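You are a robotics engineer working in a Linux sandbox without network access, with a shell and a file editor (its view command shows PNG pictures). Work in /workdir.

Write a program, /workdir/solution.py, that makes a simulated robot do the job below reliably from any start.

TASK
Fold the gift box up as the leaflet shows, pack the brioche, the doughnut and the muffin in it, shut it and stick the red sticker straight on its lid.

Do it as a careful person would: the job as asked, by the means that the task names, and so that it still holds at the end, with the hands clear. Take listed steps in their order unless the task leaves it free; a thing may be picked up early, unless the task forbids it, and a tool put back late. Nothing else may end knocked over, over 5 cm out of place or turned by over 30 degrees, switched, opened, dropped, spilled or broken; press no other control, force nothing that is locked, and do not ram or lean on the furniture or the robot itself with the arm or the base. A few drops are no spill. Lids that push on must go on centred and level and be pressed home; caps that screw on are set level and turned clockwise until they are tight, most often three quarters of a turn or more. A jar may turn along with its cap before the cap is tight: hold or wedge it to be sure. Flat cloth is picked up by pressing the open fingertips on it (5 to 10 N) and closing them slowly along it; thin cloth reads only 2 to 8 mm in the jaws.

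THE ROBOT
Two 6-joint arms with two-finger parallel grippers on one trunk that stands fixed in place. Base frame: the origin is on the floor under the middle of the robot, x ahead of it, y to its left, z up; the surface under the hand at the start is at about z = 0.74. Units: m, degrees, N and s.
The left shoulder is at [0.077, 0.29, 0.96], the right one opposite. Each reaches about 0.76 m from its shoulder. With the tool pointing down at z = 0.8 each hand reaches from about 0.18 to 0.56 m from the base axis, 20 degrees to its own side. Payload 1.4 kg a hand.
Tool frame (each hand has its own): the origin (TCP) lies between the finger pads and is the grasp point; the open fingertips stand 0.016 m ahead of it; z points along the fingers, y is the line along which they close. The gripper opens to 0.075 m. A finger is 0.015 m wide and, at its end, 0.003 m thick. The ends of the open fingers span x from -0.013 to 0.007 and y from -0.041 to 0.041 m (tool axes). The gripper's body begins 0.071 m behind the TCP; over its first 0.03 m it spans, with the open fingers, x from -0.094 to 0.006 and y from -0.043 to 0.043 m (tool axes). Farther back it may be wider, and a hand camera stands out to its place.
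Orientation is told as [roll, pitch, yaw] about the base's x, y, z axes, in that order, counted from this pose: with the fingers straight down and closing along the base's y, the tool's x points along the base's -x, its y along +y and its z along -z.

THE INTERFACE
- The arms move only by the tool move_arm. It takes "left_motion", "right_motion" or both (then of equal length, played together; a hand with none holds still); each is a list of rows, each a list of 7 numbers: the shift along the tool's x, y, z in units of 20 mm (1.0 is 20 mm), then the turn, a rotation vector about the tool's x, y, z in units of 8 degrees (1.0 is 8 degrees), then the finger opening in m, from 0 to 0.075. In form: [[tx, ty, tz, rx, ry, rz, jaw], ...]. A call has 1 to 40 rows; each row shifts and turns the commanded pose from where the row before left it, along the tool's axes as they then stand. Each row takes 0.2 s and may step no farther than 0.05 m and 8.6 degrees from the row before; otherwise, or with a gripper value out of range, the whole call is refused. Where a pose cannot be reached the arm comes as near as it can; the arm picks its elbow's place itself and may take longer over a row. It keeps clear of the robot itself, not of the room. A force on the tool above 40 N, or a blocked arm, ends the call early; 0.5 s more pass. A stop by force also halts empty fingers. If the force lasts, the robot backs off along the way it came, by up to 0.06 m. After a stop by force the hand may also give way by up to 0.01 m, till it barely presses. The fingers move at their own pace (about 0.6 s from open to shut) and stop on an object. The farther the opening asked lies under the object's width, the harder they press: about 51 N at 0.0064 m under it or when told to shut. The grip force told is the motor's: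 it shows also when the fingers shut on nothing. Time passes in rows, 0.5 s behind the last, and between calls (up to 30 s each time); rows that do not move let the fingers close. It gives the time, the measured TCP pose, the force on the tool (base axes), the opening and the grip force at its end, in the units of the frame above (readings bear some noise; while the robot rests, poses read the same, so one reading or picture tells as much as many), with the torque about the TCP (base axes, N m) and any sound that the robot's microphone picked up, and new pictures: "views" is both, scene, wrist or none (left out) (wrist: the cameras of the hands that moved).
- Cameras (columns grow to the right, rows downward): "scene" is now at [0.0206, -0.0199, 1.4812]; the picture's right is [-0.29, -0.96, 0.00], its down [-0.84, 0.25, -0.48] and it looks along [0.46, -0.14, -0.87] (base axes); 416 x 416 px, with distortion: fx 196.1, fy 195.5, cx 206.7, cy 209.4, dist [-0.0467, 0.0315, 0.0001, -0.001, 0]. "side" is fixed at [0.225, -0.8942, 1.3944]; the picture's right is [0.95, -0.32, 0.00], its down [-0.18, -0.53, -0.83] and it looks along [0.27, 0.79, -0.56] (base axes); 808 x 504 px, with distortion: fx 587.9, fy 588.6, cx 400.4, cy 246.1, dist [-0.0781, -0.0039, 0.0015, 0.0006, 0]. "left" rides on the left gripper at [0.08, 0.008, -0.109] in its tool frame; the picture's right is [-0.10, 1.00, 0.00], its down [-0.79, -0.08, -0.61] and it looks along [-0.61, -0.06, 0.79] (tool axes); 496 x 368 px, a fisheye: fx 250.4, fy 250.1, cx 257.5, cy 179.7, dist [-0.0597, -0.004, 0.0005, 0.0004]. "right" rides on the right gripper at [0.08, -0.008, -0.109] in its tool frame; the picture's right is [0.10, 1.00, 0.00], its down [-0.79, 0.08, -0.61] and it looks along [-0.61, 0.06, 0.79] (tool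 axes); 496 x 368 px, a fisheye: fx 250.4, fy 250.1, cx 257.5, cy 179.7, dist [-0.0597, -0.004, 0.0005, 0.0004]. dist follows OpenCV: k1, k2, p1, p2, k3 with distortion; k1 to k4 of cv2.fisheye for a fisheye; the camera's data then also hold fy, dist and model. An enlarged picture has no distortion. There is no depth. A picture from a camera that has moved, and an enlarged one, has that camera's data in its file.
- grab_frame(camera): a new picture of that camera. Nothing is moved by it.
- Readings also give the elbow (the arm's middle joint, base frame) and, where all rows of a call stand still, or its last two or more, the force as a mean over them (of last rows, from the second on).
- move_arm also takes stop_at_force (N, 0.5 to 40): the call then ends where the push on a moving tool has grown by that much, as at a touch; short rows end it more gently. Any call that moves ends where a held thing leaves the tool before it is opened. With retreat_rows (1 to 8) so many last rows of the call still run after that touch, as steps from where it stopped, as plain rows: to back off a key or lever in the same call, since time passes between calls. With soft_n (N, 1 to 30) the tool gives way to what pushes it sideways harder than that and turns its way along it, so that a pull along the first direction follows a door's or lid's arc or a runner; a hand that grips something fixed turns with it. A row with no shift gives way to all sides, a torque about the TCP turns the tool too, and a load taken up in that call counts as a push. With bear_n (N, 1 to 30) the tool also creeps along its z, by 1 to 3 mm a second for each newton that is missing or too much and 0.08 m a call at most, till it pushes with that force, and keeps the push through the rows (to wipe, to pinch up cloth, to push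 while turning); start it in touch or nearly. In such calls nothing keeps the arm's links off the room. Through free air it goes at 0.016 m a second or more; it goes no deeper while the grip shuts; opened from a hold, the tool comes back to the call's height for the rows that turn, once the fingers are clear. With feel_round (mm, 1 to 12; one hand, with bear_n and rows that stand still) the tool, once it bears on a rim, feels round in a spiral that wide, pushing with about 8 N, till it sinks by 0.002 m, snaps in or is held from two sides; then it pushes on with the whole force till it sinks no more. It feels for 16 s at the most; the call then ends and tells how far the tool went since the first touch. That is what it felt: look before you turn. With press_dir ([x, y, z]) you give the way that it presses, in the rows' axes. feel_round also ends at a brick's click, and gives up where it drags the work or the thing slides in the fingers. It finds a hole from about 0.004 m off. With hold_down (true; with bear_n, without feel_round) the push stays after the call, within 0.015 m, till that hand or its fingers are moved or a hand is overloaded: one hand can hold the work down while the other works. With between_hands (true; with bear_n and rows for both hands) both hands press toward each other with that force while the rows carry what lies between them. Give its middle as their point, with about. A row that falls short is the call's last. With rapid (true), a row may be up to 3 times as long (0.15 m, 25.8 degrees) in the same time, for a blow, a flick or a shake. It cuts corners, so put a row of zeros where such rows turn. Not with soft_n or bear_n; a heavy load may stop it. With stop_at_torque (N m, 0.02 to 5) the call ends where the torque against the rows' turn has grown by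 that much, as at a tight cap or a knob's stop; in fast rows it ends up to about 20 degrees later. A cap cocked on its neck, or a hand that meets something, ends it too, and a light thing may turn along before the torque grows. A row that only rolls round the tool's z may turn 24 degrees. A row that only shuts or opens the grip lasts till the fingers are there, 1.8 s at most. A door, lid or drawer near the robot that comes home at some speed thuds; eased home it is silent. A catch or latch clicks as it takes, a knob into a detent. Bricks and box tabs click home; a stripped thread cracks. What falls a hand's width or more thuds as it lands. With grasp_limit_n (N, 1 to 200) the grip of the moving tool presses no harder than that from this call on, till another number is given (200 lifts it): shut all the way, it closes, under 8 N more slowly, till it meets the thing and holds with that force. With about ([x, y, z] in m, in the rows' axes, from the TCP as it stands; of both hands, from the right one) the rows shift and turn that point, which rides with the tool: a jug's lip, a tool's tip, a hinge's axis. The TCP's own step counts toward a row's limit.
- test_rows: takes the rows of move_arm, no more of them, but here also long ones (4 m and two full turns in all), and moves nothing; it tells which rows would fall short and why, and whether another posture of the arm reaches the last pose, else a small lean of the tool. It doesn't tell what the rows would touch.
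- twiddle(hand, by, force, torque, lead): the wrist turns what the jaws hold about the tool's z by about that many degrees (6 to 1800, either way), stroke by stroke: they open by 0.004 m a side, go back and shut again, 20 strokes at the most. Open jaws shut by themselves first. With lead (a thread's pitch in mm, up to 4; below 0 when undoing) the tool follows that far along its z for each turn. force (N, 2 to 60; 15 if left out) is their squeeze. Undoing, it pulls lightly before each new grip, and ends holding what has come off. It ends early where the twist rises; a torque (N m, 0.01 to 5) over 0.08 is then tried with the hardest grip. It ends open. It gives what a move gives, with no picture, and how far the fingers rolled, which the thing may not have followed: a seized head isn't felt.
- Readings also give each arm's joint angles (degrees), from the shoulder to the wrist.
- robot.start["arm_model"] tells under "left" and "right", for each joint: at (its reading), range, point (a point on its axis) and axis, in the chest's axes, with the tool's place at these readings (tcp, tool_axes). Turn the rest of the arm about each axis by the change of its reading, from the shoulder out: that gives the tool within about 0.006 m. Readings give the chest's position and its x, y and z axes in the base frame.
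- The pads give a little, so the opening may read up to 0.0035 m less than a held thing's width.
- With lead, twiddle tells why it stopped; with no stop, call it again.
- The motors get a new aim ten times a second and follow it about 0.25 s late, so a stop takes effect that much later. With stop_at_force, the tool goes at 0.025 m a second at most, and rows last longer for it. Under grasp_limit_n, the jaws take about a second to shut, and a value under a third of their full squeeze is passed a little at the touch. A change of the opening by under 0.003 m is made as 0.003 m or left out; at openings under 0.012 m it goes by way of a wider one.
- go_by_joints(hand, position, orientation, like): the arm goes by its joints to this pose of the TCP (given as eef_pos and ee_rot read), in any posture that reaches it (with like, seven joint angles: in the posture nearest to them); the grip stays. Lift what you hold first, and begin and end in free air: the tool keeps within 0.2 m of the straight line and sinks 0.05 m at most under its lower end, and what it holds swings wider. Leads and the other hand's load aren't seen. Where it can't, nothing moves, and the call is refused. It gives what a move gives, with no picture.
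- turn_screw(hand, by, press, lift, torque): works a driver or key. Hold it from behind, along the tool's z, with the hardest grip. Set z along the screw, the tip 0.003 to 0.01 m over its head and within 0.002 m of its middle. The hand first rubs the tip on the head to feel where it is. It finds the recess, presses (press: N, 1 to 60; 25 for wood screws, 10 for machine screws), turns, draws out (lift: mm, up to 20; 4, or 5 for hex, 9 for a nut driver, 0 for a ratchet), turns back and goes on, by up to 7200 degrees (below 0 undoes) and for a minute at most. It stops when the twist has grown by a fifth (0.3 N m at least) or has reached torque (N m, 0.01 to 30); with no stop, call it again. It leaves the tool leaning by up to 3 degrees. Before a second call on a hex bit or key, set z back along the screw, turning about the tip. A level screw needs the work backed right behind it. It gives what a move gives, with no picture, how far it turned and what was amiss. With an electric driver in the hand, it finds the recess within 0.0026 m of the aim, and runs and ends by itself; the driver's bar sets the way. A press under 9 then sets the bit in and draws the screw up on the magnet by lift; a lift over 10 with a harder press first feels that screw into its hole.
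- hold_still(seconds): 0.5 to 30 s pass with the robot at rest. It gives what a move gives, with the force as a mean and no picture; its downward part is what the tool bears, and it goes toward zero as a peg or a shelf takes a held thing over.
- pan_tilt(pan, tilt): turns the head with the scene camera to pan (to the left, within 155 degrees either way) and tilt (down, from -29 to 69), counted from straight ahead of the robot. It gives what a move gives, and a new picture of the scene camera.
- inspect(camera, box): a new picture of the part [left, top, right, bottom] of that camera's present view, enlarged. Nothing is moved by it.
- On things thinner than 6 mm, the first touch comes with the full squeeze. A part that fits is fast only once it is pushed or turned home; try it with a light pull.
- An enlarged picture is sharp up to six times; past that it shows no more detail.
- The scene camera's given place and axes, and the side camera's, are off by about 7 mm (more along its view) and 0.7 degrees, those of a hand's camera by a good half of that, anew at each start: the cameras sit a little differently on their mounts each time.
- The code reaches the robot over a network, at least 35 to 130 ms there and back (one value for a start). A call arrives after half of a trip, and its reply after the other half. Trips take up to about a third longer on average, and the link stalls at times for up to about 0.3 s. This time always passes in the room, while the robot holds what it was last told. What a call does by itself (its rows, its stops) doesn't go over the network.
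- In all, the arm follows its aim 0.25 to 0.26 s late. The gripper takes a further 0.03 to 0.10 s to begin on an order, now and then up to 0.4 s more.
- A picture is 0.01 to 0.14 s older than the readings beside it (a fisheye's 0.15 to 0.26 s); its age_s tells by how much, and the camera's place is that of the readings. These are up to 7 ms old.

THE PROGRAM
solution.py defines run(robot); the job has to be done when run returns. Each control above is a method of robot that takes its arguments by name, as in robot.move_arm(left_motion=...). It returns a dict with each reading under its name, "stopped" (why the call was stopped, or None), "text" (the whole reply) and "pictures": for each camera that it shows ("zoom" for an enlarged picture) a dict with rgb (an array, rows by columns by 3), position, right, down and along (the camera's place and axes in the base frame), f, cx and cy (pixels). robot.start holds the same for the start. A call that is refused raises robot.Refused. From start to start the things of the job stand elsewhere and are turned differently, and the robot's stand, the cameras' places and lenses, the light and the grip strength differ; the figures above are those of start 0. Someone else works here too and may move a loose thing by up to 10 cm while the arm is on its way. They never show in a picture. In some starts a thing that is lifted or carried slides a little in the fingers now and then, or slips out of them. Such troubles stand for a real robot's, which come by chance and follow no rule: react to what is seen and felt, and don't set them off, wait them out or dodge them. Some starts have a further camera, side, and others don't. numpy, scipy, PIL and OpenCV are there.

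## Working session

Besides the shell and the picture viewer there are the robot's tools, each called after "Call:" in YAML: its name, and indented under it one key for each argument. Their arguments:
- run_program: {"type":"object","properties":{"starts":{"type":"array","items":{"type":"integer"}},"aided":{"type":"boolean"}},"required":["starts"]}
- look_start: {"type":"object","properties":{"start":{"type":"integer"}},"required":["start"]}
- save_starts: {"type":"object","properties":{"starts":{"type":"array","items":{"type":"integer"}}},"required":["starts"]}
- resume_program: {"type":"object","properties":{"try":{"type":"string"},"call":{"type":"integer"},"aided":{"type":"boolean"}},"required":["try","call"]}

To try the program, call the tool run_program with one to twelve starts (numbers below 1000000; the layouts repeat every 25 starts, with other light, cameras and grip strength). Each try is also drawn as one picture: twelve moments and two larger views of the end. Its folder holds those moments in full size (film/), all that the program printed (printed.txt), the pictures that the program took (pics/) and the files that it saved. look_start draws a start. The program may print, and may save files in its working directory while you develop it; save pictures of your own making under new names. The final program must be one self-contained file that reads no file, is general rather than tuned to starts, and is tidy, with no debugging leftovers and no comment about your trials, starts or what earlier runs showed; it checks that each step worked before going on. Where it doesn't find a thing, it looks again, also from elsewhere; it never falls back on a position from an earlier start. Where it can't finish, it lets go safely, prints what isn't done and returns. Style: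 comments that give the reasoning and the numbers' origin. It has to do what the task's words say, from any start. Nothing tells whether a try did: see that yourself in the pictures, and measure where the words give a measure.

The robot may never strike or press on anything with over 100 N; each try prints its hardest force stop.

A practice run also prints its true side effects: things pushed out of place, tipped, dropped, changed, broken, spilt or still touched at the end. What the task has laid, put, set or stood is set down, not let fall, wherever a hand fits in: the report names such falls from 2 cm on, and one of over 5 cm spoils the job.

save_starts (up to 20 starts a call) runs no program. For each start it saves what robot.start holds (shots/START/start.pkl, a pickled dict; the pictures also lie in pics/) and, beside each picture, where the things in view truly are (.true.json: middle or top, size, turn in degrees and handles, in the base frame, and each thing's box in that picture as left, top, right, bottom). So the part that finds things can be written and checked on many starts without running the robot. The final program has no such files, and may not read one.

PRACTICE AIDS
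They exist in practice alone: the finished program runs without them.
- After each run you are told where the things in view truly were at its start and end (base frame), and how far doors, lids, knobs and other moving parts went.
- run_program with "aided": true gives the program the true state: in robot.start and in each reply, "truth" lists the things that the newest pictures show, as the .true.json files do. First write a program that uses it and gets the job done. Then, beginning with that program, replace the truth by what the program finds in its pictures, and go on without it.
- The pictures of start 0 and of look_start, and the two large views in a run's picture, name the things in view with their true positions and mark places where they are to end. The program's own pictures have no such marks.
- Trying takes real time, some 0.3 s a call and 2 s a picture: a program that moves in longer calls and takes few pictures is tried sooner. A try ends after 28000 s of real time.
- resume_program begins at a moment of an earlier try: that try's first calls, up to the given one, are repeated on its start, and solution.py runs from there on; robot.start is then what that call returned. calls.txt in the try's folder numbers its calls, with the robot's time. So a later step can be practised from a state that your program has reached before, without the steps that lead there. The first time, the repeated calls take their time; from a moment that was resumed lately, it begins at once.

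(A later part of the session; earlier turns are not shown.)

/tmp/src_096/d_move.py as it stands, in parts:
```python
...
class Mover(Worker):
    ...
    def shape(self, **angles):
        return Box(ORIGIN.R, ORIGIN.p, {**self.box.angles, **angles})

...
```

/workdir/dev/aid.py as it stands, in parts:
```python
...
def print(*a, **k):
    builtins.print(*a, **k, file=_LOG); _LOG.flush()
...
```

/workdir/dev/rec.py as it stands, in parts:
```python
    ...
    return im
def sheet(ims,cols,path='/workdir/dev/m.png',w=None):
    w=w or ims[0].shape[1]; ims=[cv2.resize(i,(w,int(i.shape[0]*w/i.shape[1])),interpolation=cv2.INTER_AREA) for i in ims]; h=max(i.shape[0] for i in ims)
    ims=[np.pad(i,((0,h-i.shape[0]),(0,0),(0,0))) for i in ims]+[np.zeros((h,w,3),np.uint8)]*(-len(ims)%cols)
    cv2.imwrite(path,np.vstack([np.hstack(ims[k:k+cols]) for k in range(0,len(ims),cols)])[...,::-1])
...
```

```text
truly, at the start (base frame, m): gift box middle [0.348, 0.002, 0.741], turned 8.0 degrees; brioche middle [0.245, 0.295, 0.757]; gift box inside top [0.348, 0.006, 0.742], turned 8.0 degrees; doughnut middle [0.336, 0.296, 0.758]; muffin middle [0.425, 0.292, 0.758]; red sticker middle [0.285, -0.377, 0.815], turned -86.0 degrees; label feeder middle [0.333, -0.374, 0.777], turned -86.0 degrees; gift box tuck flap middle [0.317, 0.235, 0.741], turned to -0.0 degrees (shut 90.0, open 0.0); gift box lid middle [0.327, 0.159, 0.741], turned to -0.0 degrees (shut 90.0, open 0.0); sugared bun packet middle [0.395, -0.64, 0.819], turned -85.0 degrees; gift box right lid wing middle [0.454, 0.178, 0.741], turned to 0.0 degrees (shut 90.0, open 0.0); cocoa bun packet middle [0.305, -0.64, 0.819], turned -90.0 degrees; gift box back wall middle [0.338, 0.081, 0.741], turned to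 -0.0 degrees (shut 90.0, open 0.0); gift box left lid wing middle [0.2, 0.144, 0.741], turned to 0.0 degrees (shut 90.0, open 0.0); golden bun packet middle [0.485, -0.64, 0.819], turned -87.0 degrees; gift box right back ear middle [0.473, 0.098, 0.741], turned to 0.0 degrees (shut 90.0, open 0.0)
truly, at the end (base frame, m): gift box middle [0.353, -0.075, 0.741], turned -12.0 degrees; brioche middle [0.245, 0.295, 0.757]; gift box inside top [0.354, -0.071, 0.742], turned -12.0 degrees; doughnut middle [0.407, 0.485, 0.758]; muffin middle [0.495, 0.478, 0.758]; red sticker middle [0.285, -0.377, 0.815], turned -86.0 degrees; label feeder middle [0.333, -0.374, 0.777], turned -86.0 degrees; cocoa bun packet middle [0.305, -0.64, 0.819], turned -90.0 degrees; sugared bun packet middle [0.395, -0.64, 0.819], turned -85.0 degrees; green label clip middle [0.21, -0.695, 0.777], turned -90.0 degrees; golden bun packet middle [0.485, -0.64, 0.819], turned -87.0 degrees; gift box front wall middle [0.34, -0.136, 0.767], turned to 67.0 degrees (shut 90.0, open 0.0); gift box tuck flap middle [0.403, 0.155, 0.741], turned to 0.0 degrees (shut 90.0, open 0.0); gift box right front ear middle [0.473, -0.164, 0.765], turned to 0.0 degrees (shut 90.0, open 0.0); gift box left lid wing middle [0.262, 0.109, 0.741], turned to 0.0 degrees (shut 90.0, open 0.0); gift box left front ear middle [0.207, -0.107, 0.765], turned to 0.0 degrees (shut 90.0, open 0.0)
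truly, parts that move: gift box tuck flap turns from 90 (shut) to 0 (open) degrees: -0 at the start, -0 to -0 on the way, 0 at the end; gift box lid turns from 90 (shut) to 0 (open) degrees: -0 at the start, -0 to 0.1 on the way, -0 at the end; gift box right lid wing turns from 90 (shut) to 0 (open) degrees: 0 at the start, 0 to 0 on the way, 0 at the end; gift box back wall turns from 90 (shut) to 0 (open) degrees: -0 at the start, -0.1 to 0.2 on the way, 0 at the end; gift box left lid wing turns from 90 (shut) to 0 (open) degrees: 0 at the start, 0 to 0 on the way, 0 at the end; gift box right back ear turns from 90 (shut) to 0 (open) degrees: 0 at the start, 0 to 0.1 on the way, 0.1 at the end; gift box left front ear turns from 90 (shut) to 0 (open) degrees: -0 at the start, -0 to -0 on the way, 0 at the end; gift box left back ear turns from 90 (shut) to 0 (open) degrees: 0 at the start, 0 to 0 on the way, 0 at the end
Trying to raise the back wall: the right hand cannot reach.
Trying to raise the back wall: the right hand cannot reach.
Trying to raise the back wall: the right hand cannot reach.
Trying to raise the back wall: the right hand cannot reach.
Trying to raise the back wall: the right hand cannot reach.
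Trying to raise the back wall: the right hand cannot reach.
Not done: raise the back wall; build the side walls; pack the pastries; bend the lid's wings; shut the lid; stick the sticker on.

start 329: the program ran to its end; ended at 1072 s after 705 calls; force stops 0; side effects: none; picture: runs/097_start329/film.png
truly, at the start (base frame, m): gift box middle [0.366, -0.069, 0.741], turned -77.0 degrees; brioche middle [0.295, 0.195, 0.757]; gift box inside top [0.37, -0.068, 0.742], turned -77.0 degrees; doughnut middle [0.386, 0.196, 0.758]; muffin middle [0.475, 0.192, 0.758]; red sticker middle [0.267, -0.427, 0.815], turned -104.0 degrees; label feeder middle [0.314, -0.438, 0.777], turned -104.0 degrees; gift box left inner wall middle [0.321, 0.13, 0.741], turned to 0.0 degrees (shut 90.0, open 0.0); gift box left wall top middle [0.328, 0.101, 0.741], turned to 0.0 degrees (shut 90.0, open 0.0); gift box left outer wall middle [0.335, 0.072, 0.741], turned to 0.0 degrees (shut 90.0, open 0.0); gift box left front ear middle [0.26, 0.047, 0.741], turned to -0.0 degrees (shut 90.0, open 0.0); gift box left back ear middle [0.413, 0.081, 0.741], turned to 0.0 degrees (shut 90.0, open 0.0); gift box right inner wall middle [0.411, -0.268, 0.741], turned to 0.0 degrees (shut 90.0, open 0.0); gift box right front ear middle [0.32, -0.219, 0.741], turned to -0.0 degrees (shut 90.0, open 0.0); cocoa bun packet middle [0.355, -0.74, 0.819], turned -90.0 degrees; gift box left lid wing middle [0.494, 0.092, 0.741], turned to 0.0 degrees (shut 90.0, open 0.0)
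truly, at the end (base frame, m): gift box middle [0.358, -0.084, 0.741], turned -70.0 degrees; brioche middle [0.381, -0.147, 0.759]; gift box inside top [0.362, -0.082, 0.742], turned -70.0 degrees; doughnut middle [0.371, -0.087, 0.76]; muffin middle [0.34, -0.035, 0.76]; red sticker middle [0.267, -0.427, 0.815], turned -104.0 degrees; label feeder middle [0.314, -0.438, 0.777], turned -104.0 degrees; gift box right lid wing middle [0.401, -0.18, 0.83], turned to 95.9 degrees (shut 90.0, open 0.0); gift box right wall top middle [0.398, -0.19, 0.797], turned to 88.5 degrees (shut 90.0, open 0.0); gift box right front ear middle [0.37, -0.201, 0.768], turned to 89.5 degrees (shut 90.0, open 0.0); gift box right outer wall middle [0.399, -0.193, 0.769], turned to 89.5 degrees (shut 90.0, open 0.0); gift box right inner wall middle [0.397, -0.188, 0.77], turned to 91.4 degrees (shut 90.0, open 0.0); gift box tuck flap middle [0.333, -0.093, 0.872], turned to 80.6 degrees (shut 90.0, open 0.0); gift box right back ear middle [0.425, -0.18, 0.767], turned to 89.5 degrees (shut 90.0, open 0.0); gift box front wall middle [0.309, -0.102, 0.769], turned to 89.6 degrees (shut 90.0, open 0.0); gift box lid middle [0.381, -0.075, 0.84], turned to 32.9 degrees (shut 90.0, open 0.0)
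truly, parts that move: gift box left inner wall turns from 90 (shut) to 0 (open) degrees: 0 at the start, -0.2 to 110 on the way, 93.4 at the end; gift box left wall top turns from 90 (shut) to 0 (open) degrees: 0 at the start, -0.3 to 87.2 on the way, 85.8 at the end; gift box left outer wall turns from 90 (shut) to 0 (open) degrees: 0 at the start, -2.3 to 90.8 on the way, 89.5 at the end; gift box left front ear turns from 90 (shut) to 0 (open) degrees: -0 at the start, -1.6 to 161.2 on the way, 89.5 at the end; gift box left back ear turns from 90 (shut) to 0 (open) degrees: 0 at the start, -3 to 149.9 on the way, 89.5 at the end; gift box right inner wall turns from 90 (shut) to 0 (open) degrees: 0 at the start, 0 to 108.5 on the way, 91.4 at the end; gift box right front ear turns from 90 (shut) to 0 (open) degrees: -0 at the start, -0.1 to 158.7 on the way, 89.5 at the end; gift box left lid wing turns from 90 (shut) to 0 (open) degrees: 0 at the start, 0 to 172 on the way, 95.8 at the end
Trying to shut the lid: the left camera does not find the box in its place.
Trying to shut the lid: the right hand cannot reach.
Trying to shut the lid: the lid does not stay shut.
Trying to shut the lid: the right hand cannot reach.
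Trying to shut the lid: an arm stopped: right hand out of reach, approached as far as the arm can: row 1 (row 1: joint 4 at its end (1 is at the shoulder); short by 0.022 m and 6.0 degrees).
Trying to shut the lid: the right hand cannot reach.
Not done: shut the lid; stick the sticker on.

start 330: the program ran to its end; ended at 1400 s after 911 calls; force stops 2, the hardest at 40 N; side effects: none; picture: runs/097_start330/film.png
truly, at the start (base frame, m): gift box middle [0.292, -0.029, 0.741], turned -114.0 degrees; brioche middle [0.245, 0.295, 0.757]; gift box inside top [0.296, -0.03, 0.742], turned -114.0 degrees; doughnut middle [0.336, 0.296, 0.758]; muffin middle [0.425, 0.292, 0.758]; red sticker middle [0.399, -0.402, 0.815], turned -66.0 degrees; label feeder middle [0.443, -0.383, 0.777], turned -66.0 degrees; gift box left inner wall middle [0.374, 0.158, 0.741], turned to 0.0 degrees (shut 90.0, open 0.0); gift box left wall top middle [0.362, 0.131, 0.741], turned to 0.0 degrees (shut 90.0, open 0.0); gift box left outer wall middle [0.35, 0.103, 0.741], turned to 0.0 degrees (shut 90.0, open 0.0); sugared bun packet middle [0.395, -0.64, 0.819], turned -85.0 degrees; gift box left front ear middle [0.275, 0.127, 0.741], turned to -0.0 degrees (shut 90.0, open 0.0); cocoa bun packet middle [0.305, -0.64, 0.819], turned -90.0 degrees; golden bun packet middle [0.485, -0.64, 0.819], turned -87.0 degrees; gift box left back ear middle [0.419, 0.065, 0.741], turned to 0.0 degrees (shut 90.0, open 0.0); gift box left lid wing middle [0.491, 0.025, 0.741], turned to 0.0 degrees (shut 90.0, open 0.0)
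truly, at the end (base frame, m): gift box middle [0.349, 0.02, 0.741], turned -56.0 degrees; brioche middle [0.384, -0.042, 0.759]; gift box inside top [0.353, 0.023, 0.742], turned -56.0 degrees; doughnut middle [0.347, -0.001, 0.76]; muffin middle [0.313, 0.057, 0.76]; red sticker middle [0.353, 0.015, 0.796], turned -56.0 degrees; label feeder middle [0.442, -0.383, 0.777], turned -66.0 degrees; cocoa bun packet middle [0.305, -0.64, 0.819], turned -90.0 degrees; sugared bun packet middle [0.395, -0.64, 0.819], turned -85.0 degrees; golden bun packet middle [0.485, -0.64, 0.819], turned -87.0 degrees; green label clip middle [0.21, -0.695, 0.777], turned -90.0 degrees; gift box left wall top middle [0.286, 0.115, 0.797], turned to 87.7 degrees (shut 90.0, open 0.0); gift box left back ear middle [0.311, 0.131, 0.767], turned to 89.5 degrees (shut 90.0, open 0.0); gift box left outer wall middle [0.285, 0.117, 0.769], turned to 89.5 degrees (shut 90.0, open 0.0); gift box left inner wall middle [0.288, 0.113, 0.77], turned to 91.7 degrees (shut 90.0, open 0.0); gift box left lid wing middle [0.29, 0.108, 0.774], turned to 94.8 degrees (shut 90.0, open 0.0)
truly, parts that move: gift box left inner wall turns from 90 (shut) to 0 (open) degrees: 0 at the start, -0.1 to 108.3 on the way, 91.7 at the end; gift box left wall top turns from 90 (shut) to 0 (open) degrees: 0 at the start, -0.1 to 98.5 on the way, 87.7 at the end; gift box left outer wall turns from 90 (shut) to 0 (open) degrees: 0 at the start, 0 to 90.5 on the way, 89.5 at the end; gift box left front ear turns from 90 (shut) to 0 (open) degrees: -0 at the start, -1.2 to 162.2 on the way, 89.5 at the end; gift box left back ear turns from 90 (shut) to 0 (open) degrees: 0 at the start, 0 to 159.1 on the way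, 89.5 at the end; gift box left lid wing turns from 90 (shut) to 0 (open) degrees: 0 at the start, 0 to 172 on the way, 94.8 at the end; gift box right lid wing turns from 90 (shut) to 0 (open) degrees: 0 at the start, 0 to 172 on the way, 96.1 at the end; gift box right back ear turns from 90 (shut) to 0 (open) degrees: 0 at the start, -1.9 to 162.4 on the way, 89.5 at the end
Trying to raise the back wall: an arm stopped: stopped in row 11 (right hand): the force on the tool passed its limit at 40 N (the readings are from after the stop); the commanded pose is now the measured one.
Done.
```

```bash
cd /workdir; ls runs/097_start328 runs/097_start328/pics | head -30; tail -5 runs/097_start328/calls.txt | cut -c1-300; cat src/c_hand.py src/c_station.py
```

```text
runs/097_start328:
calls.txt
film
film.png
pics
printed.txt
solution.py

runs/097_start328/pics:
000_left.json
000_left.png
000_right.json
000_right.png
000_scene.json
000_scene.png
000_side.json
000_side.png
001_scene.json
001_scene.png
004_zoom.json
004_zoom.png
005_zoom.json
005_zoom.png
006_zoom.json
006_zoom.png
007_zoom.json
007_zoom.png
008_zoom.json
008_zoom.png
009_zoom.json
648 1119.2 s move_arm
649 1119.3 s inspect
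650 1123.9 s move_arm
651 1124.0 s inspect
652 1124.7 s inspect


# ---------------------------------------------------------------- moving a hand

class Aim:
    """A true pose of the TCP, the opening, and the force and torque that the hand is to exert."""

    def __init__(self, p, R, jaw, wrench=np.zeros(6)):
        self.p, self.R, self.jaw, self.wrench = p, R, jaw, wrench

    def moved(self, shift):
        return Aim(self.p + shift, self.R, self.jaw)

    def backed(self, distance):
        return self.moved(-distance * self.R[:, 2])

    def pushing(self, force, lever=np.zeros(3)):
        return Aim(self.p, self.R, self.jaw, np.r_[force, np.cross(lever, force)])

    def carried(self, box, moved_box):
        """The same hold on a box that has moved."""
        R = moved_box.R @ box.R.T
        return Aim(moved_box.p + R @ (self.p - box.p), R @ self.R, self.jaw)

    def opened(self, jaw):
        return Aim(self.p, self.R, jaw, self.wrench)


def fingertip(jaw, finger):
    """The end of the +y or -y finger's inner face (0: midway), in the tool's axes."""
    return vec(0.001, finger * jaw / 2, 0.016)


def aim(box, tip, R, jaw, finger=0, push=(0, 0, 0), at=None):
    """The aim that puts a fingertip at tip and pushes there (or at another point). Places and the
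    opening are in mm, the push in N, all in the box's axes."""
    R, force = box.R @ R, box.R @ np.asarray(push, float)
    p = box.world(tip) - R @ fingertip(jaw / 1000, finger)
    lever = box.world(tip if at is None else at) - p
    return Aim(p, R, jaw / 1000, np.r_[force, np.cross(lever, force)])


def between(p0, R0, p1, R1, step, degrees):
    """Evenly spaced poses from the first (left out) to the second."""
    swing = rotvec(R0.T @ R1)
    count = int(max(np.linalg.norm(p1 - p0) / step, np.degrees(np.linalg.norm(swing)) / degrees)) + 1
    return [(p0 + (p1 - p0) * k, R0 @ turn(swing * k)) for k in np.arange(1, count + 1) / count]


# The variances of a hand's error, for the few millimetres and degrees that the robot's data tell of.
FIRST_DOUBT = np.diag(np.r_[[0.02] * 3, [0.03] * 3, [0.01] * 3, [0.012] * 3]**2)


class Hand:
    """One arm. It makes up for the soft joints and for the gap between reading and truth."""

    def __init__(self, job, side):
        self.job, self.side = job, side
        self.name = SIDE_NAME[side][1:]
        self.command = self.reading()
        self.jaw = float(np.clip(self.width(), 0, 0.075))
        self.limit = 200
        self.lag = np.zeros(6)
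        # What the camera has shown of the reading's error: six joint offsets, then a shift and turn.
        self.error = np.zeros(12)
        self.doubt = FIRST_DOUBT
        self.mount, self.calibrated = (np.eye(3), np.zeros(3)), False
        # Whether it holds the box, and if it carries a pastry or the sticker, how it took that.
        self.holding, self.laden = False, None
        self.goal = Aim(*self.pose(), self.jaw)

    def value(self, key):
        return self.job.state[f"{self.name}_{key}"]

    def reading(self):
        R = Rotation.from_euler("xyz", self.value("ee_rot"), degrees=True).as_matrix()
        return vec(*self.value("eef_pos")), R @ np.diag([-1, 1, -1])

    def q(self):
        return np.delete(self.value("joint angles"), 2)

    def width(self):
        return self.value("gripper_width")

    def force(self):
        return vec(*self.value("contact_force"))

    def error_map(self, q):
        return np.hstack([jacobian(self.side, q), np.eye(6)])

    def pose(self):
        p, R = self.reading()
        twist = self.error_map(self.q()) @ self.error
        return p + twist[:3], turn(twist[3:]) @ R

    def tip(self, finger=0):
        """Where a fingertip is, in mm in the box's axes."""
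        p, R = self.pose()
        return self.job.box.local(p + R @ fingertip(self.width(), finger))

    def readings(self, p, R):
        """The joint readings at which the tool is truly at these poses."""
        twist = jacobian(self.side, joints(self.side, p, R)) @ self.error[:6] + self.error[6:]
        return joints(self.side, p - twist[..., :3], turn(-twist[..., 3:]) @ R)

    def joints_for(self, p, R):
        q = self.readings(p, R)
        if joint_margin(q) < -18:
            raise Trouble(f"the {self.name} hand cannot reach")
        twist = self.error_map(q) @ self.error
        return within_range(self.side, q, p - twist[:3], turn(-twist[3:]) @ R)

    def ease(self, p, R, jaw, room, wrench=None):
        """The margin, in degrees, with which the hand takes poses. A millimetre of room counts as a
        degree, and the joints' ends count as 4 degrees farther, as so much of a turn is not missed."""
        q = joints(self.side, p, R)
        margin = joint_margin(q)
        near = margin > -15
        if near.any():
            read = self.readings(p[near], R[near])
            gap = np.minimum(room.clearance(self.side, q[near], jaw), off_plate(self.side, read, jaw)[0])
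            if wrench is not None:
                # A command that would meet the plate is refused, even if the hand never gets there.
                gap = np.minimum(gap, off_plate(self.side, read + wind_up(self.side, read, wrench[near]), jaw)[0] + 0.008)
            # The last degrees of the elbow give hardly any more reach.
            spare = UPPER_ARM * FOREARM / (UPPER_ARM + FOREARM) * (1 - cos(read[:, 2] - ELBOW_KINK))
            margin[near] = np.minimum(joint_margin(read) + 4, 1000 * np.minimum(gap, spare + 0.002))
        return margin

    def ease_of(self, goals, room):
        p, R = np.array([goal.p for goal in goals]), np.array([goal.R for goal in goals])
        return self.ease(p, R, max(goal.jaw for goal in goals), room)

    def allowed(self, q):
        """The pose for a posture, held back from the joints' ends and from the plate."""
        q = np.clip(q, JOINT_RANGE[:, 0] + [1, 1, -6, 1, 1, 1], JOINT_RANGE[:, 1] - 1)
        p, R, _ = forward(self.side, q)
        gap, way = off_plate(self.side, q, max(self.jaw, self.width()))
        return p + np.clip(0.001 - gap, 0, 0.015) * unit(way + 1e-9 * U), R

    def rows_to(self, goal, step, degrees):
        """The rows from the present command to a goal, in a straight line as far as the joints allow."""
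        q, poses = self.joints_for(goal.p, goal.R), [self.command]
        for pose in between(*self.command, *self.allowed(q + wind_up(self.side, q, goal.wrench) + self.lag), step, degrees):
            poses += between(*poses[-1], *self.allowed(joints(self.side, *pose)), 0.049, 8.5)
        openings = np.linspace(self.jaw, goal.jaw, len(poses))[1:]
        self.command, self.jaw, self.goal = poses[-1], goal.jaw, goal
        return [[*(p1 - p) @ R / 0.02, *np.degrees(rotvec(R.T @ R1)) / 8, opening]
                for (p, R), (p1, R1), opening in zip(poses, poses[1:], openings)]

    def move(self, *goals, **manner):
        self.job.move({self: goals}, **manner)

    def restart(self):
        """After a call that ended early, the next rows count from where the hand is."""
        self.command, self.lag = self.reading(), np.zeros(6)
        self.goal = Aim(*self.pose(), self.jaw)

    def grip(self, jaw, limit=200):
        """Moves the fingers alone and waits for them; the opening is in mm."""
        goal, self.limit, self.jaw = self.goal.opened(jaw / 1000), limit, jaw / 1000
        if self.job.send({self: [[0] * 6 + [self.jaw]]}) is not None:
            self.move(goal)
        self.goal = goal
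        return self.width() * 1000

    def catch_up(self, held=(), most=1.5):
        """Adds to the coming commands what friction or a load keeps the joints from doing, up to
        so many degrees. What lies along a held direction is left alone. Returns the miss."""
        p = self.pose()[0]
        miss = self.goal.p - p
        for direction in held:
            miss = miss - direction * (direction @ miss)
        self.lag = np.clip(self.lag + self.joints_for(p + miss, self.goal.R) - self.q(), -most, most)
        return np.linalg.norm(miss)

    def settle(self, held=(), most=1.5, tolerance=0.0015, rounds=3):
        for _ in range(rounds):
            if self.catch_up(held, most) < tolerance:
                break
            self.move(self.goal)

    def travel(self, goal):
        """Goes by the joints to a goal in free air, by a detour where something is in the way."""
        self.lag = np.zeros(6)
        start, end = joints(self.side, *self.pose()), joints(self.side, goal.p, goal.R)
        if joint_margin(end) < -18:
            raise Trouble(f"the {self.name} hand cannot reach")
        room, jaw = self.job.room(self), max(self.jaw, goal.jaw)

        def path(*stops):
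            legs = []
            for a, b in zip(stops, stops[1:]):
                legs.append(np.linspace(a, b, int(np.abs(b - a).max() / 4) + 2)[1:])
            return np.vstack(legs)

        def risk(q):
            # Whatever is nearer than 25 mm counts, the more the nearer.
            gap = np.minimum(room.clearance(self.side, q, jaw, TABLE), off_plate(self.side, q, jaw)[0])
            return np.sum(np.maximum(0.025 - gap, 0)**2) * 1e4 + 30 * np.sum(gap < 0.002)

        def vias(q):
            p, R, _ = forward(self.side, q)
            shifts = [vec(x, self.side * y, z) for x in (0, -0.07) for y in (0, 0.08) for z in (0, 0.05, 0.11)]
            postures = [joints(self.side, p + shift, R) for shift in (*shifts, -0.04 * R[:, 2], -0.08 * R[:, 2])]
            return [posture for posture in postures if joint_margin(posture) > -5]

        best = path(start, end)
        cost = risk(best) + 0.05 * len(best)
        if risk(best) > 0.3:
            for a, b in product(vias(start), vias(end)):
                detour = path(start, a, b, end)
                if 0.05 * len(detour) < cost and (total := risk(detour) + 0.05 * len(detour)) < cost:
                    best, cost = detour, total
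        # Rows are thinned out to the longest that the robot takes, with some reserve.
        goals, last = [], self.pose()
        for p, R in zip(*forward(self.side, best)[:2]):
            if np.linalg.norm(p - last[0]) > 0.025 or np.linalg.norm(rotvec(last[1].T @ R)) > 0.07:
                goals.append(Aim(p, R, goal.jaw))
                last = p, R
        self.move(*goals, goal, step=0.048, degrees=8.4)
        # Rows are steps, so one that was lost would spoil all later moves; in free air that shows.
        p, R = self.reading()
        if np.linalg.norm(p - self.command[0]) > 0.02 or np.linalg.norm(rotvec(R.T @ self.command[1])) > 0.09:
            self.job.note(f"HEAL {(p - self.command[0]) * 1000} {np.degrees(rotvec(R.T @ self.command[1]))}")
            self.restart()
            self.move(goal)


class Room:
    """What a hand must keep clear of: points on things, and the balls of the other arm."""

    def __init__(self, points, balls=None):
        self.tree, self.balls = cKDTree(points), balls

    def clearance(self, side, q, jaw, floor=0):
        """The least gap of an arm. The arm always has to stay above the table, the hand only above floor."""
        centres, radii = arm_balls(side, q, jaw)
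        floors = np.where(np.arange(len(radii)) < HAND_BALLS, floor, TABLE)
        gap = np.minimum(self.tree.query(centres, distance_upper_bound=0.08)[0], centres[..., 2] - floors) - radii
        if self.balls is not None:
            # The robot refuses to bring its arms within some 15 mm of each other.
            gap = np.minimum(gap, arms_apart((centres, radii), self.balls).min(-1) - 0.015)
        return gap.min(-1)


# ---------------------------------------------------------------- where on the table to work

ORIGIN = Box(np.eye(3), vec(0, 0, TABLE))


def footprint(shape):
    """Some points of a box that stands at the origin, in m from there."""
    Rs, ts = placed_frames(shape)
    edges = np.einsum("nij,nj->ni", Rs[OWNER], EDGE_AT) + ts[OWNER]
    return np.vstack([edges[::5], shape.surface()[::23]]) - ORIGIN.p


def find_station(box, shape, aims, hands, things, edge):
    """The place for the box, not far from where it is, at which the hands reach all the aims with
    ease, its shape is clear of things, and the table is under it. Shape and aims are those for a
    box at the origin; an aim is a side, its hand's goal, and perhaps where the other hand is
    meanwhile. Returns the place and its cost."""
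    x, y, angle = np.mgrid[0.27:0.53:0.012, -0.2:0.201:0.02, -75:76:7.5].reshape(3, -1)
    R = np.concatenate([turn(np.outer(np.radians(angle), W)), box.R[None]])
    p = np.vstack([np.c_[x, y, x * 0 + TABLE], box.p])
    # While the front wall lies flat, a fingertip stands on the table before it.
    front = -0.12 if max(abs(shape.angles[name]) for name in ("front", "back", "base")) < 20 else -0.06
    corners = p[:, None] + np.einsum("nij,kj->nki", R, [(u, k * v, 0) for u, v in ((-0.06, 0.1), (front, 0.04)) for k in (1, -1)])
    overhang = np.maximum(edge - corners[..., 0].min(1), 0)
    margin, room = np.where(overhang < 0.05, 18.0, -99), Room(things)
    for side, goal, *_ in aims:
        good = margin > -8
        wrench = np.hstack([R[good] @ goal.wrench[:3], R[good] @ goal.wrench[3:]]) if goal.wrench.any() else None
        ease = hands[side].ease(p[good] + R[good] @ (goal.p - ORIGIN.p), R[good] @ goal.R, goal.jaw, room, wrench)
        margin[good] = np.minimum(margin[good], ease)
    R, p, margin, overhang = (a[margin > -8] for a in (R, p, margin, overhang))
    if not len(p):
        return box, np.inf
    points = p[:, None] + np.einsum("nij,kj->nki", R, footprint(shape))
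    gap = cKDTree(things[:, :2]).query(points[..., :2], distance_upper_bound=0.03)[0].min(1)
    way = np.linalg.norm(p - box.p, axis=1) + 0.15 * np.linalg.norm(rotvec(R @ box.R.T), axis=1)
    cost = (18 - margin)**2 / 20 + (np.maximum(0.03 - gap, 0) * 1000)**2 / 30 + overhang * 400 + way * 15 + 4 * (way > 1e-6)
    R, p, cost = (a[np.argsort(cost)[:400]] for a in (R, p, cost))

    def arm(side, goal):
        return arm_balls(side, joints(side, p + R @ (goal.p - ORIGIN.p), R @ goal.R), goal.jaw)

    apart = np.full(len(p), 0.025)
    for side, goal, beside in (entry for entry in aims if len(entry) == 3):
        gaps = arms_apart(arm(side, goal), arm(-side, beside))
        # The gap between the hands themselves is the same at every place.
        gaps[:, :HAND_BALLS, :HAND_BALLS] = 1
        apart = np.minimum(apart, gaps.min((1, 2)))
    cost += (25 - 1000 * apart)**2 / 25
    best = np.argmin(cost)
    return Box(R[best], p[best], box.angles), cost[best]


def same_place(a, b):
    return np.allclose(a.p, b.p) and np.allclose(a.R, b.R)


def route(box, target, shape, things):
    """Places from the box to the target. It turns about its middle, on a bow that keeps it clear of things."""
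    points = footprint(shape)
    middle = points.mean(0) * (1, 1, 0)
    start = box.p + box.R @ middle, box.R
    p, R = (np.array(column) for column in zip(start, *between(*start, target.p + target.R @ middle, target.R, 0.014, 4)))
    p = p - R @ middle
    swept, bow = p[:, None] + np.einsum("nij,kj->nki", R, points), np.sin(np.linspace(0, np.pi, len(p)))[:, None]
    tree = cKDTree(things[:, :2])

    def cost(offset):
        gap = tree.query((swept + (bow * offset)[:, None])[..., :2], distance_upper_bound=0.02)[0].min(1)
        return np.sum(np.maximum(0.02 - gap, 0)**2) * 1e4 + 30 * np.linalg.norm(offset)

    steps = np.arange(-0.06, 0.061, 0.02)
    offset = min((vec(x, y, 0) for x in steps for y in steps), key=cost)
    return [Box(axes, place, box.angles) for axes, place in zip(R, p + bow * offset)]
```

View /workdir/runs/097_start328/film.png

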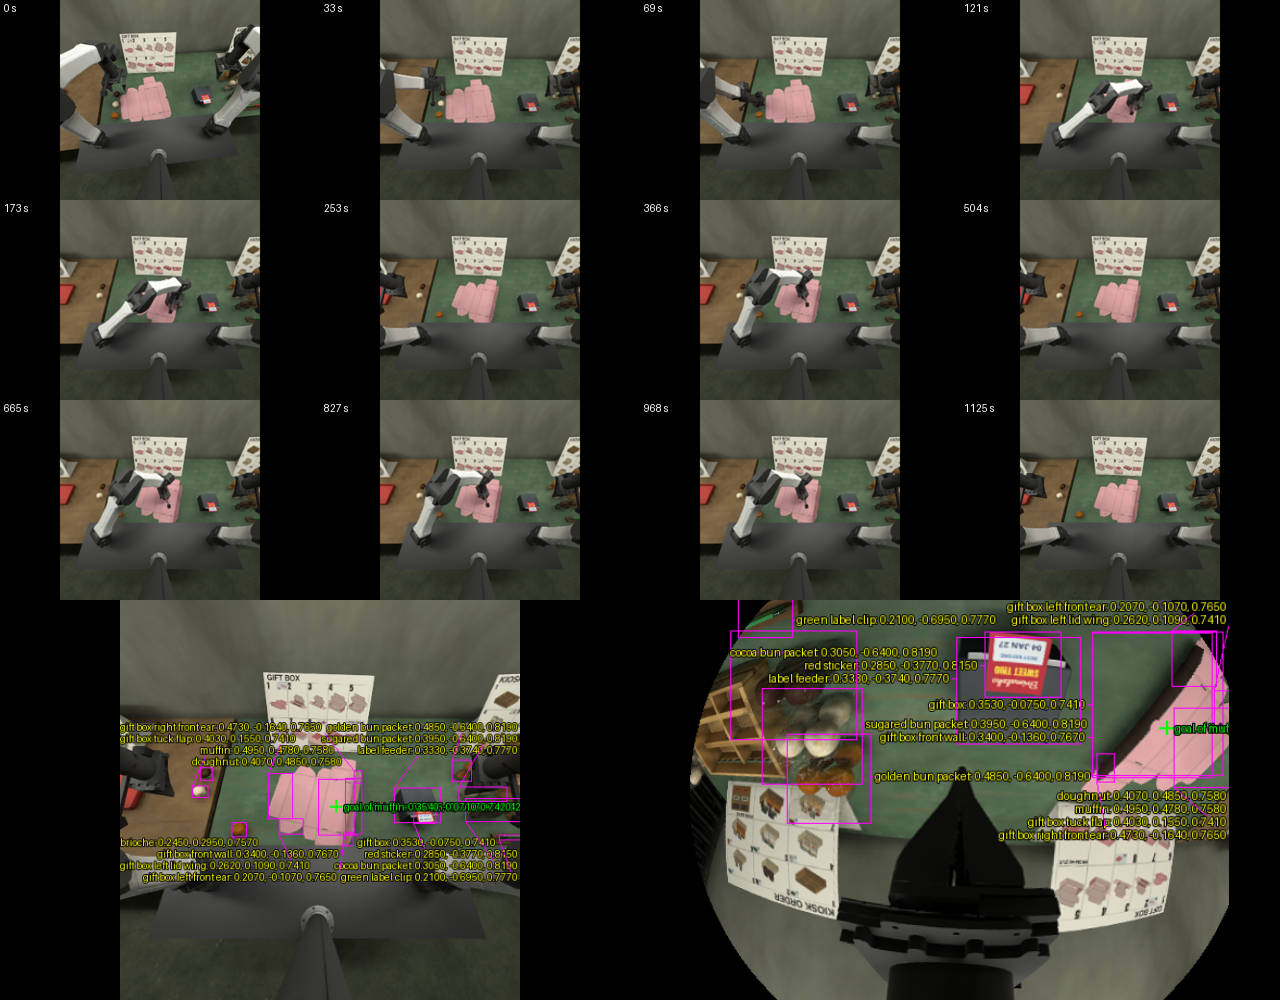

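View /workdir/runs/097_start329/film.png

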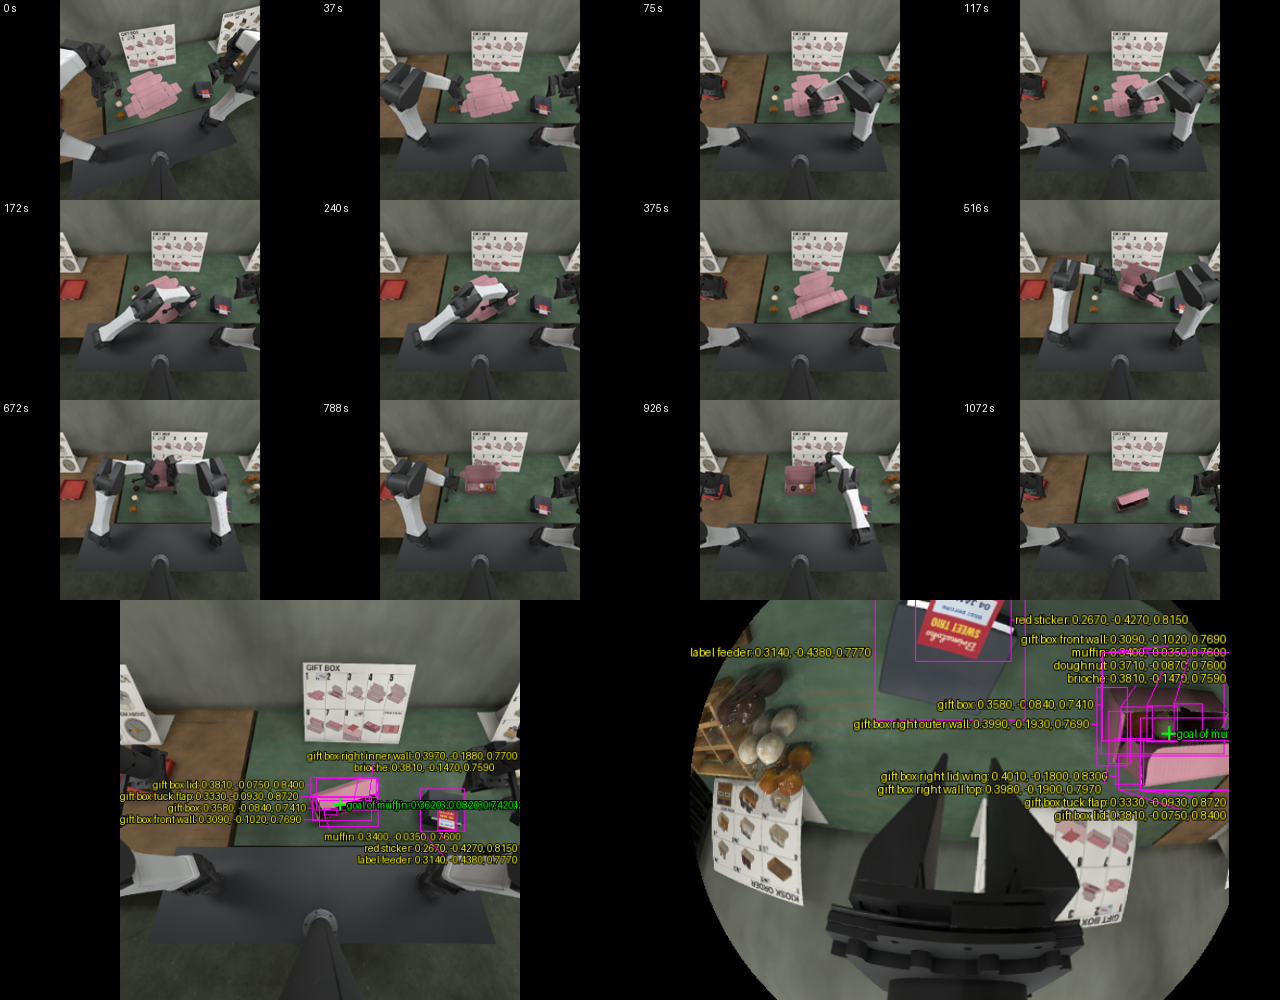

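```bash
cd /workdir; ls runs/097_start329/pics | grep png | tail -42 | tr '\n' ' '; echo; tail -95 runs/097_start329/calls.txt | awk '{printf "%s:%s:%s ",$1,$2,substr($4,1,4)}'; echo; cat runs/097_start329/pics/$(ls runs/097_start329/pics | grep json | tail -1) | head -c 700
python3 - <<'E'
import glob,cv2,numpy as np
fs=sorted(glob.glob('/workdir/runs/097_start329/pics/*.png'))[-36:]
ims=[]
for f in fs:
    im=cv2.imread(f); h,w=im.shape[:2]; s=250/max(h,w); im=cv2.resize(im,None,fx=s,fy=s,interpolation=cv2.INTER_AREA); im=np.pad(im,((0,250-im.shape[0]),(0,250-im.shape[1]),(0,0)))
    cv2.putText(im,f.split('/')[-1][:-4],(2,14),0,0.5,(0,255,255),1); ims.append(im)
cv2.imwrite('/workdir/dev/m.png',np.vstack([np.hstack(ims[i:i+6]) for i in range(0,36,6)]))
E
```

```text
549_left.png 557_zoom.png 558_zoom.png 561_left.png 564_left.png 576_left.png 583_zoom.png 584_zoom.png 585_zoom.png 588_right.png 595_zoom.png 598_left.png 609_zoom.png 615_zoom.png 618_left.png 625_zoom.png 628_right.png 639_zoom.png 641_zoom.png 642_zoom.png 646_right.png 653_left.png 665_zoom.png 666_zoom.png 667_zoom.png 668_zoom.png 671_right.png 685_zoom.png 686_zoom.png 689_right.png 705_zoom.png 708_left.png 713_right.png 728_right.png 741_zoom.png 742_zoom.png 743_zoom.png 744_zoom.png 745_zoom.png 746_zoom.png 760_zoom.png 761_zoom.png 
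611:929.2:insp 612:929.8:insp 613:931.7:insp 614:932.1:insp 615:939.8:move 616:941.0:hold 617:941.1:grab 618:942.3:move 619:943.2:move 620:944.0:move 621:944.8:move 622:946.0:move 623:949.6:move 624:950.4:move 625:951.2:move 626:952.0:move 627:952.9:move 628:953.9:move 629:954.9:move 630:960.6:move 631:960.9:insp 632:961.2:insp 633:965.4:move 634:966.5:hold 635:966.6:grab 636:967.8:move 637:968.6:move 638:969.4:move 639:970.2:move 640:971.4:move 641:975.9:move 642:976.8:move 643:977.6:move 644:978.5:move 645:982.1:hold 646:984.1:move 647:985.2:move 648:986.2:move 649:991.0:move 650:991.1:insp 651:996.1:move 652:997.2:hold 653:997.4:grab 654:998.9:move 655:999.7:move 656:1004.2:move 657:1005.3:hold 658:1005.4:grab 659:1006.6:move 660:1007.5:move 661:1008.3:move 662:1009.1:move 663:1012.2:move 664:1013.0:move 665:1013.8:move 666:1014.6:move 667:1015.5:move 668:1016.5:move 669:1017.5:move 670:1019.0:move 671:1019.9:move 672:1021.0:hold 673:1021.1:grab 674:1022.1:move 675:1023.1:move 676:1024.6:move 677:1026.3:move 678:1027.7:move 679:1029.9:move 680:1036.5:hold 681:1038.5:move 682:1042.8:move 683:1044.1:move 684:1048.2:move 685:1048.3:insp 686:1049.1:insp 687:1049.5:insp 688:1050.1:insp 689:1051.8:insp 690:1052.3:insp 691:1057.7:move 692:1058.6:move 693:1059.6:move 694:1060.4:move 695:1061.5:move 696:1062.5:move 697:1063.6:move 698:1064.4:move 699:1065.4:move 700:1066.5:move 701:1067.3:move 702:1070.4:move 703:1071.4:move 704:1071.5:insp 705:1072.0:insp 
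{"position": [0.0194, -0.0001, 1.4776], "right": [-0.002, -1.0, 0.0], "down": [-0.8995, 0.0018, -0.437], "along": [0.437, -0.0009, -0.8995], "f": 941.4, "cx": 102.5, "cy": 218.4, "age_s": 0.099}
```

View /workdir/dev/m.png

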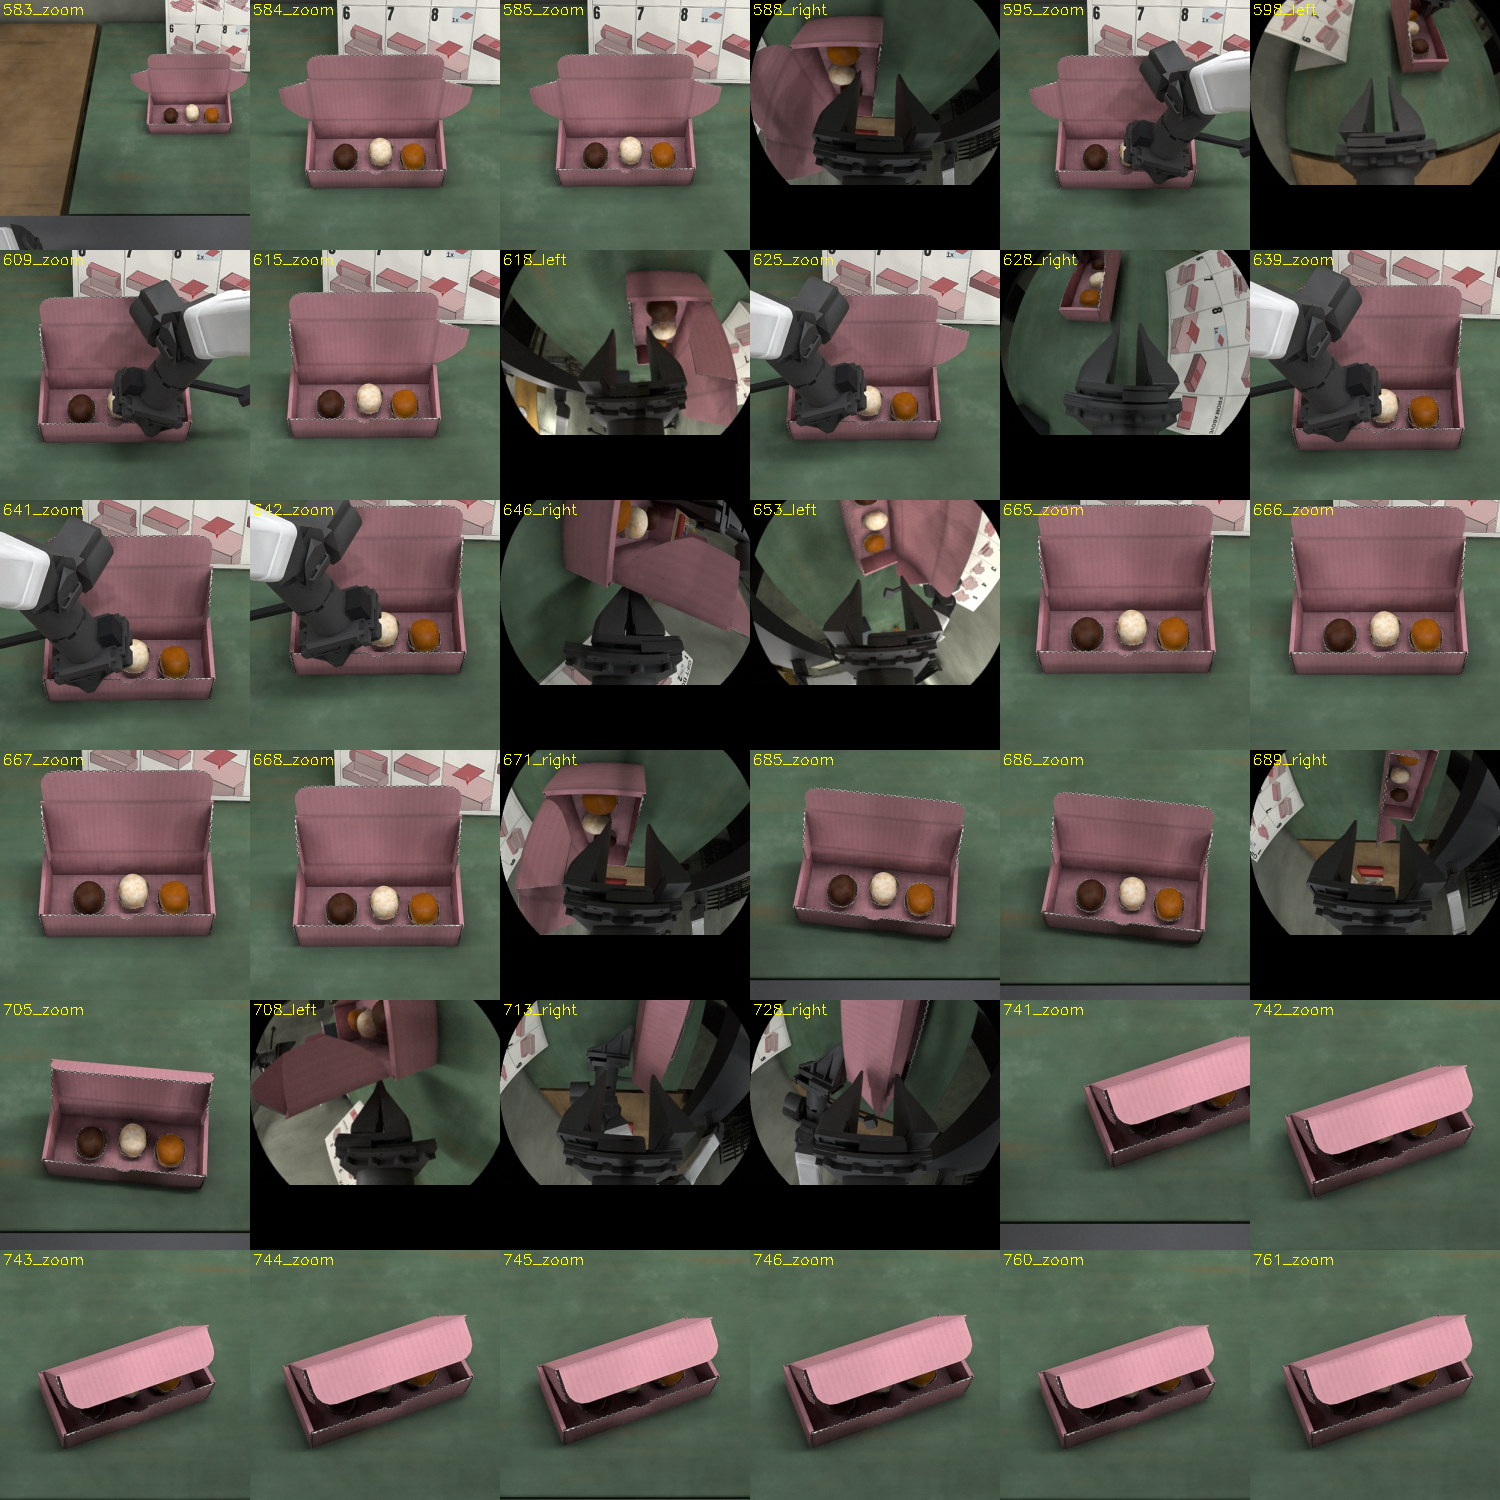

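```bash
cd /workdir; python3 - <<'E'
import glob,cv2,numpy as np
def last(run):
    fs=sorted(glob.glob(f'/workdir/runs/097_start{run}/pics/*.png'))
    return fs
for r in (319,320,321,322,323,324,325,326,327,330): print(r,' '.join(f.split('/')[-1][:-4].replace('_zoom','z').replace('_left','L').replace('_right','R') for f in last(r)[-34:]))
E
python3 - <<'E'
import cv2,numpy as np
d='/workdir/runs/097_start329/pics/'
ims=[cv2.resize(cv2.imread(d+n+'.png'),(744,552)) for n in ('713_right','728_right','708_left','689_right')]
cv2.imwrite('/workdir/dev/m.png',np.vstack([np.hstack(ims[:2]),np.hstack(ims[2:])]))
E
```

```text
319 612z 616R 626z 632z 635R 647z 650L 658z 660z 669z 670z 673L 687z 690R 696L 711L 724z 725z 726z 727z 728z 729z 732L 739R 747z 751R 757R 766z 769R 776L 778L 799z 800z 801z
320 734z 737L 744R 759R 772z 773z 774z 775z 776z 777z 780L 785R 790z 795R 801R 811z 814R 821L 823L 833z 834z 835z 836z 837z 838z 842R 846R 853z 856R 863L 865L 885z 886z 887z
321 543z 544z 547R 554z 558L 566z 572z 575L 584z 588R 596z 598z 606z 607z 610R 624z 628L 635R 649R 665z 666z 667z 668z 669z 670z 673R 677R 684z 687R 694L 696L 717z 718z 719z
322 761z 762z 765R 771z 774L 785z 791z 794L 799z 802R 811z 813z 819z 820z 823R 838z 841L 846R 860R 872z 873z 874z 875z 876z 877z 880R 884R 891z 895R 900L 902L 921z 922z 923z
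323 824R 831z 834L 842z 848z 851L 859z 862R 873z 876z 879R 889z 892z 895R 905z 907z 916z 917z 920L 935z 938R 944L 956L 969z 970z 971z 972z 973z 974z 977L 981R 986z 990R 995R
324 799z 802L 811z 817z 820L 827z 830R 840z 842z 851z 852z 855R 868z 871L 878R 893R 906z 907z 908z 909z 910z 911z 914L 921R 928z 932R 938R 948z 951R 958L 960L 981z 982z 983z
325 606z 607z 610R 615z 618L 629z 635z 638L 647z 650R 658z 660z 667z 668z 671R 682z 685L 691R 704R 717z 718z 719z 720z 721z 722z 725R 729R 736z 739R 745L 747L 766z 767z 768z
326 579z 583L 593z 599z 602L 614z 617R 625z 627z 637z 638z 641L 653z 656R 663L 677L 689z 690z 691z 692z 693z 694z 698L 703R 710z 714R 718R 724z 727R 734L 736L 754z 755z 756z
327 669z 671z 681z 682z 685L 700z 703R 711L 726L 738z 739z 740z 741z 742z 743z 747L 754R 761z 778z 779z 780z 781z 785R 790R 822z 824z 826z 827z 830R 837L 840L 858z 859z 860z
330 792z 795L 804z 810z 813L 823z 827R 837z 839z 846z 847z 850L 863z 866R 871L 885L 897z 898z 899z 900z 901z 902z 906L 913R 920z 924R 930R 936z 939R 946L 948L 969z 970z 971z
```

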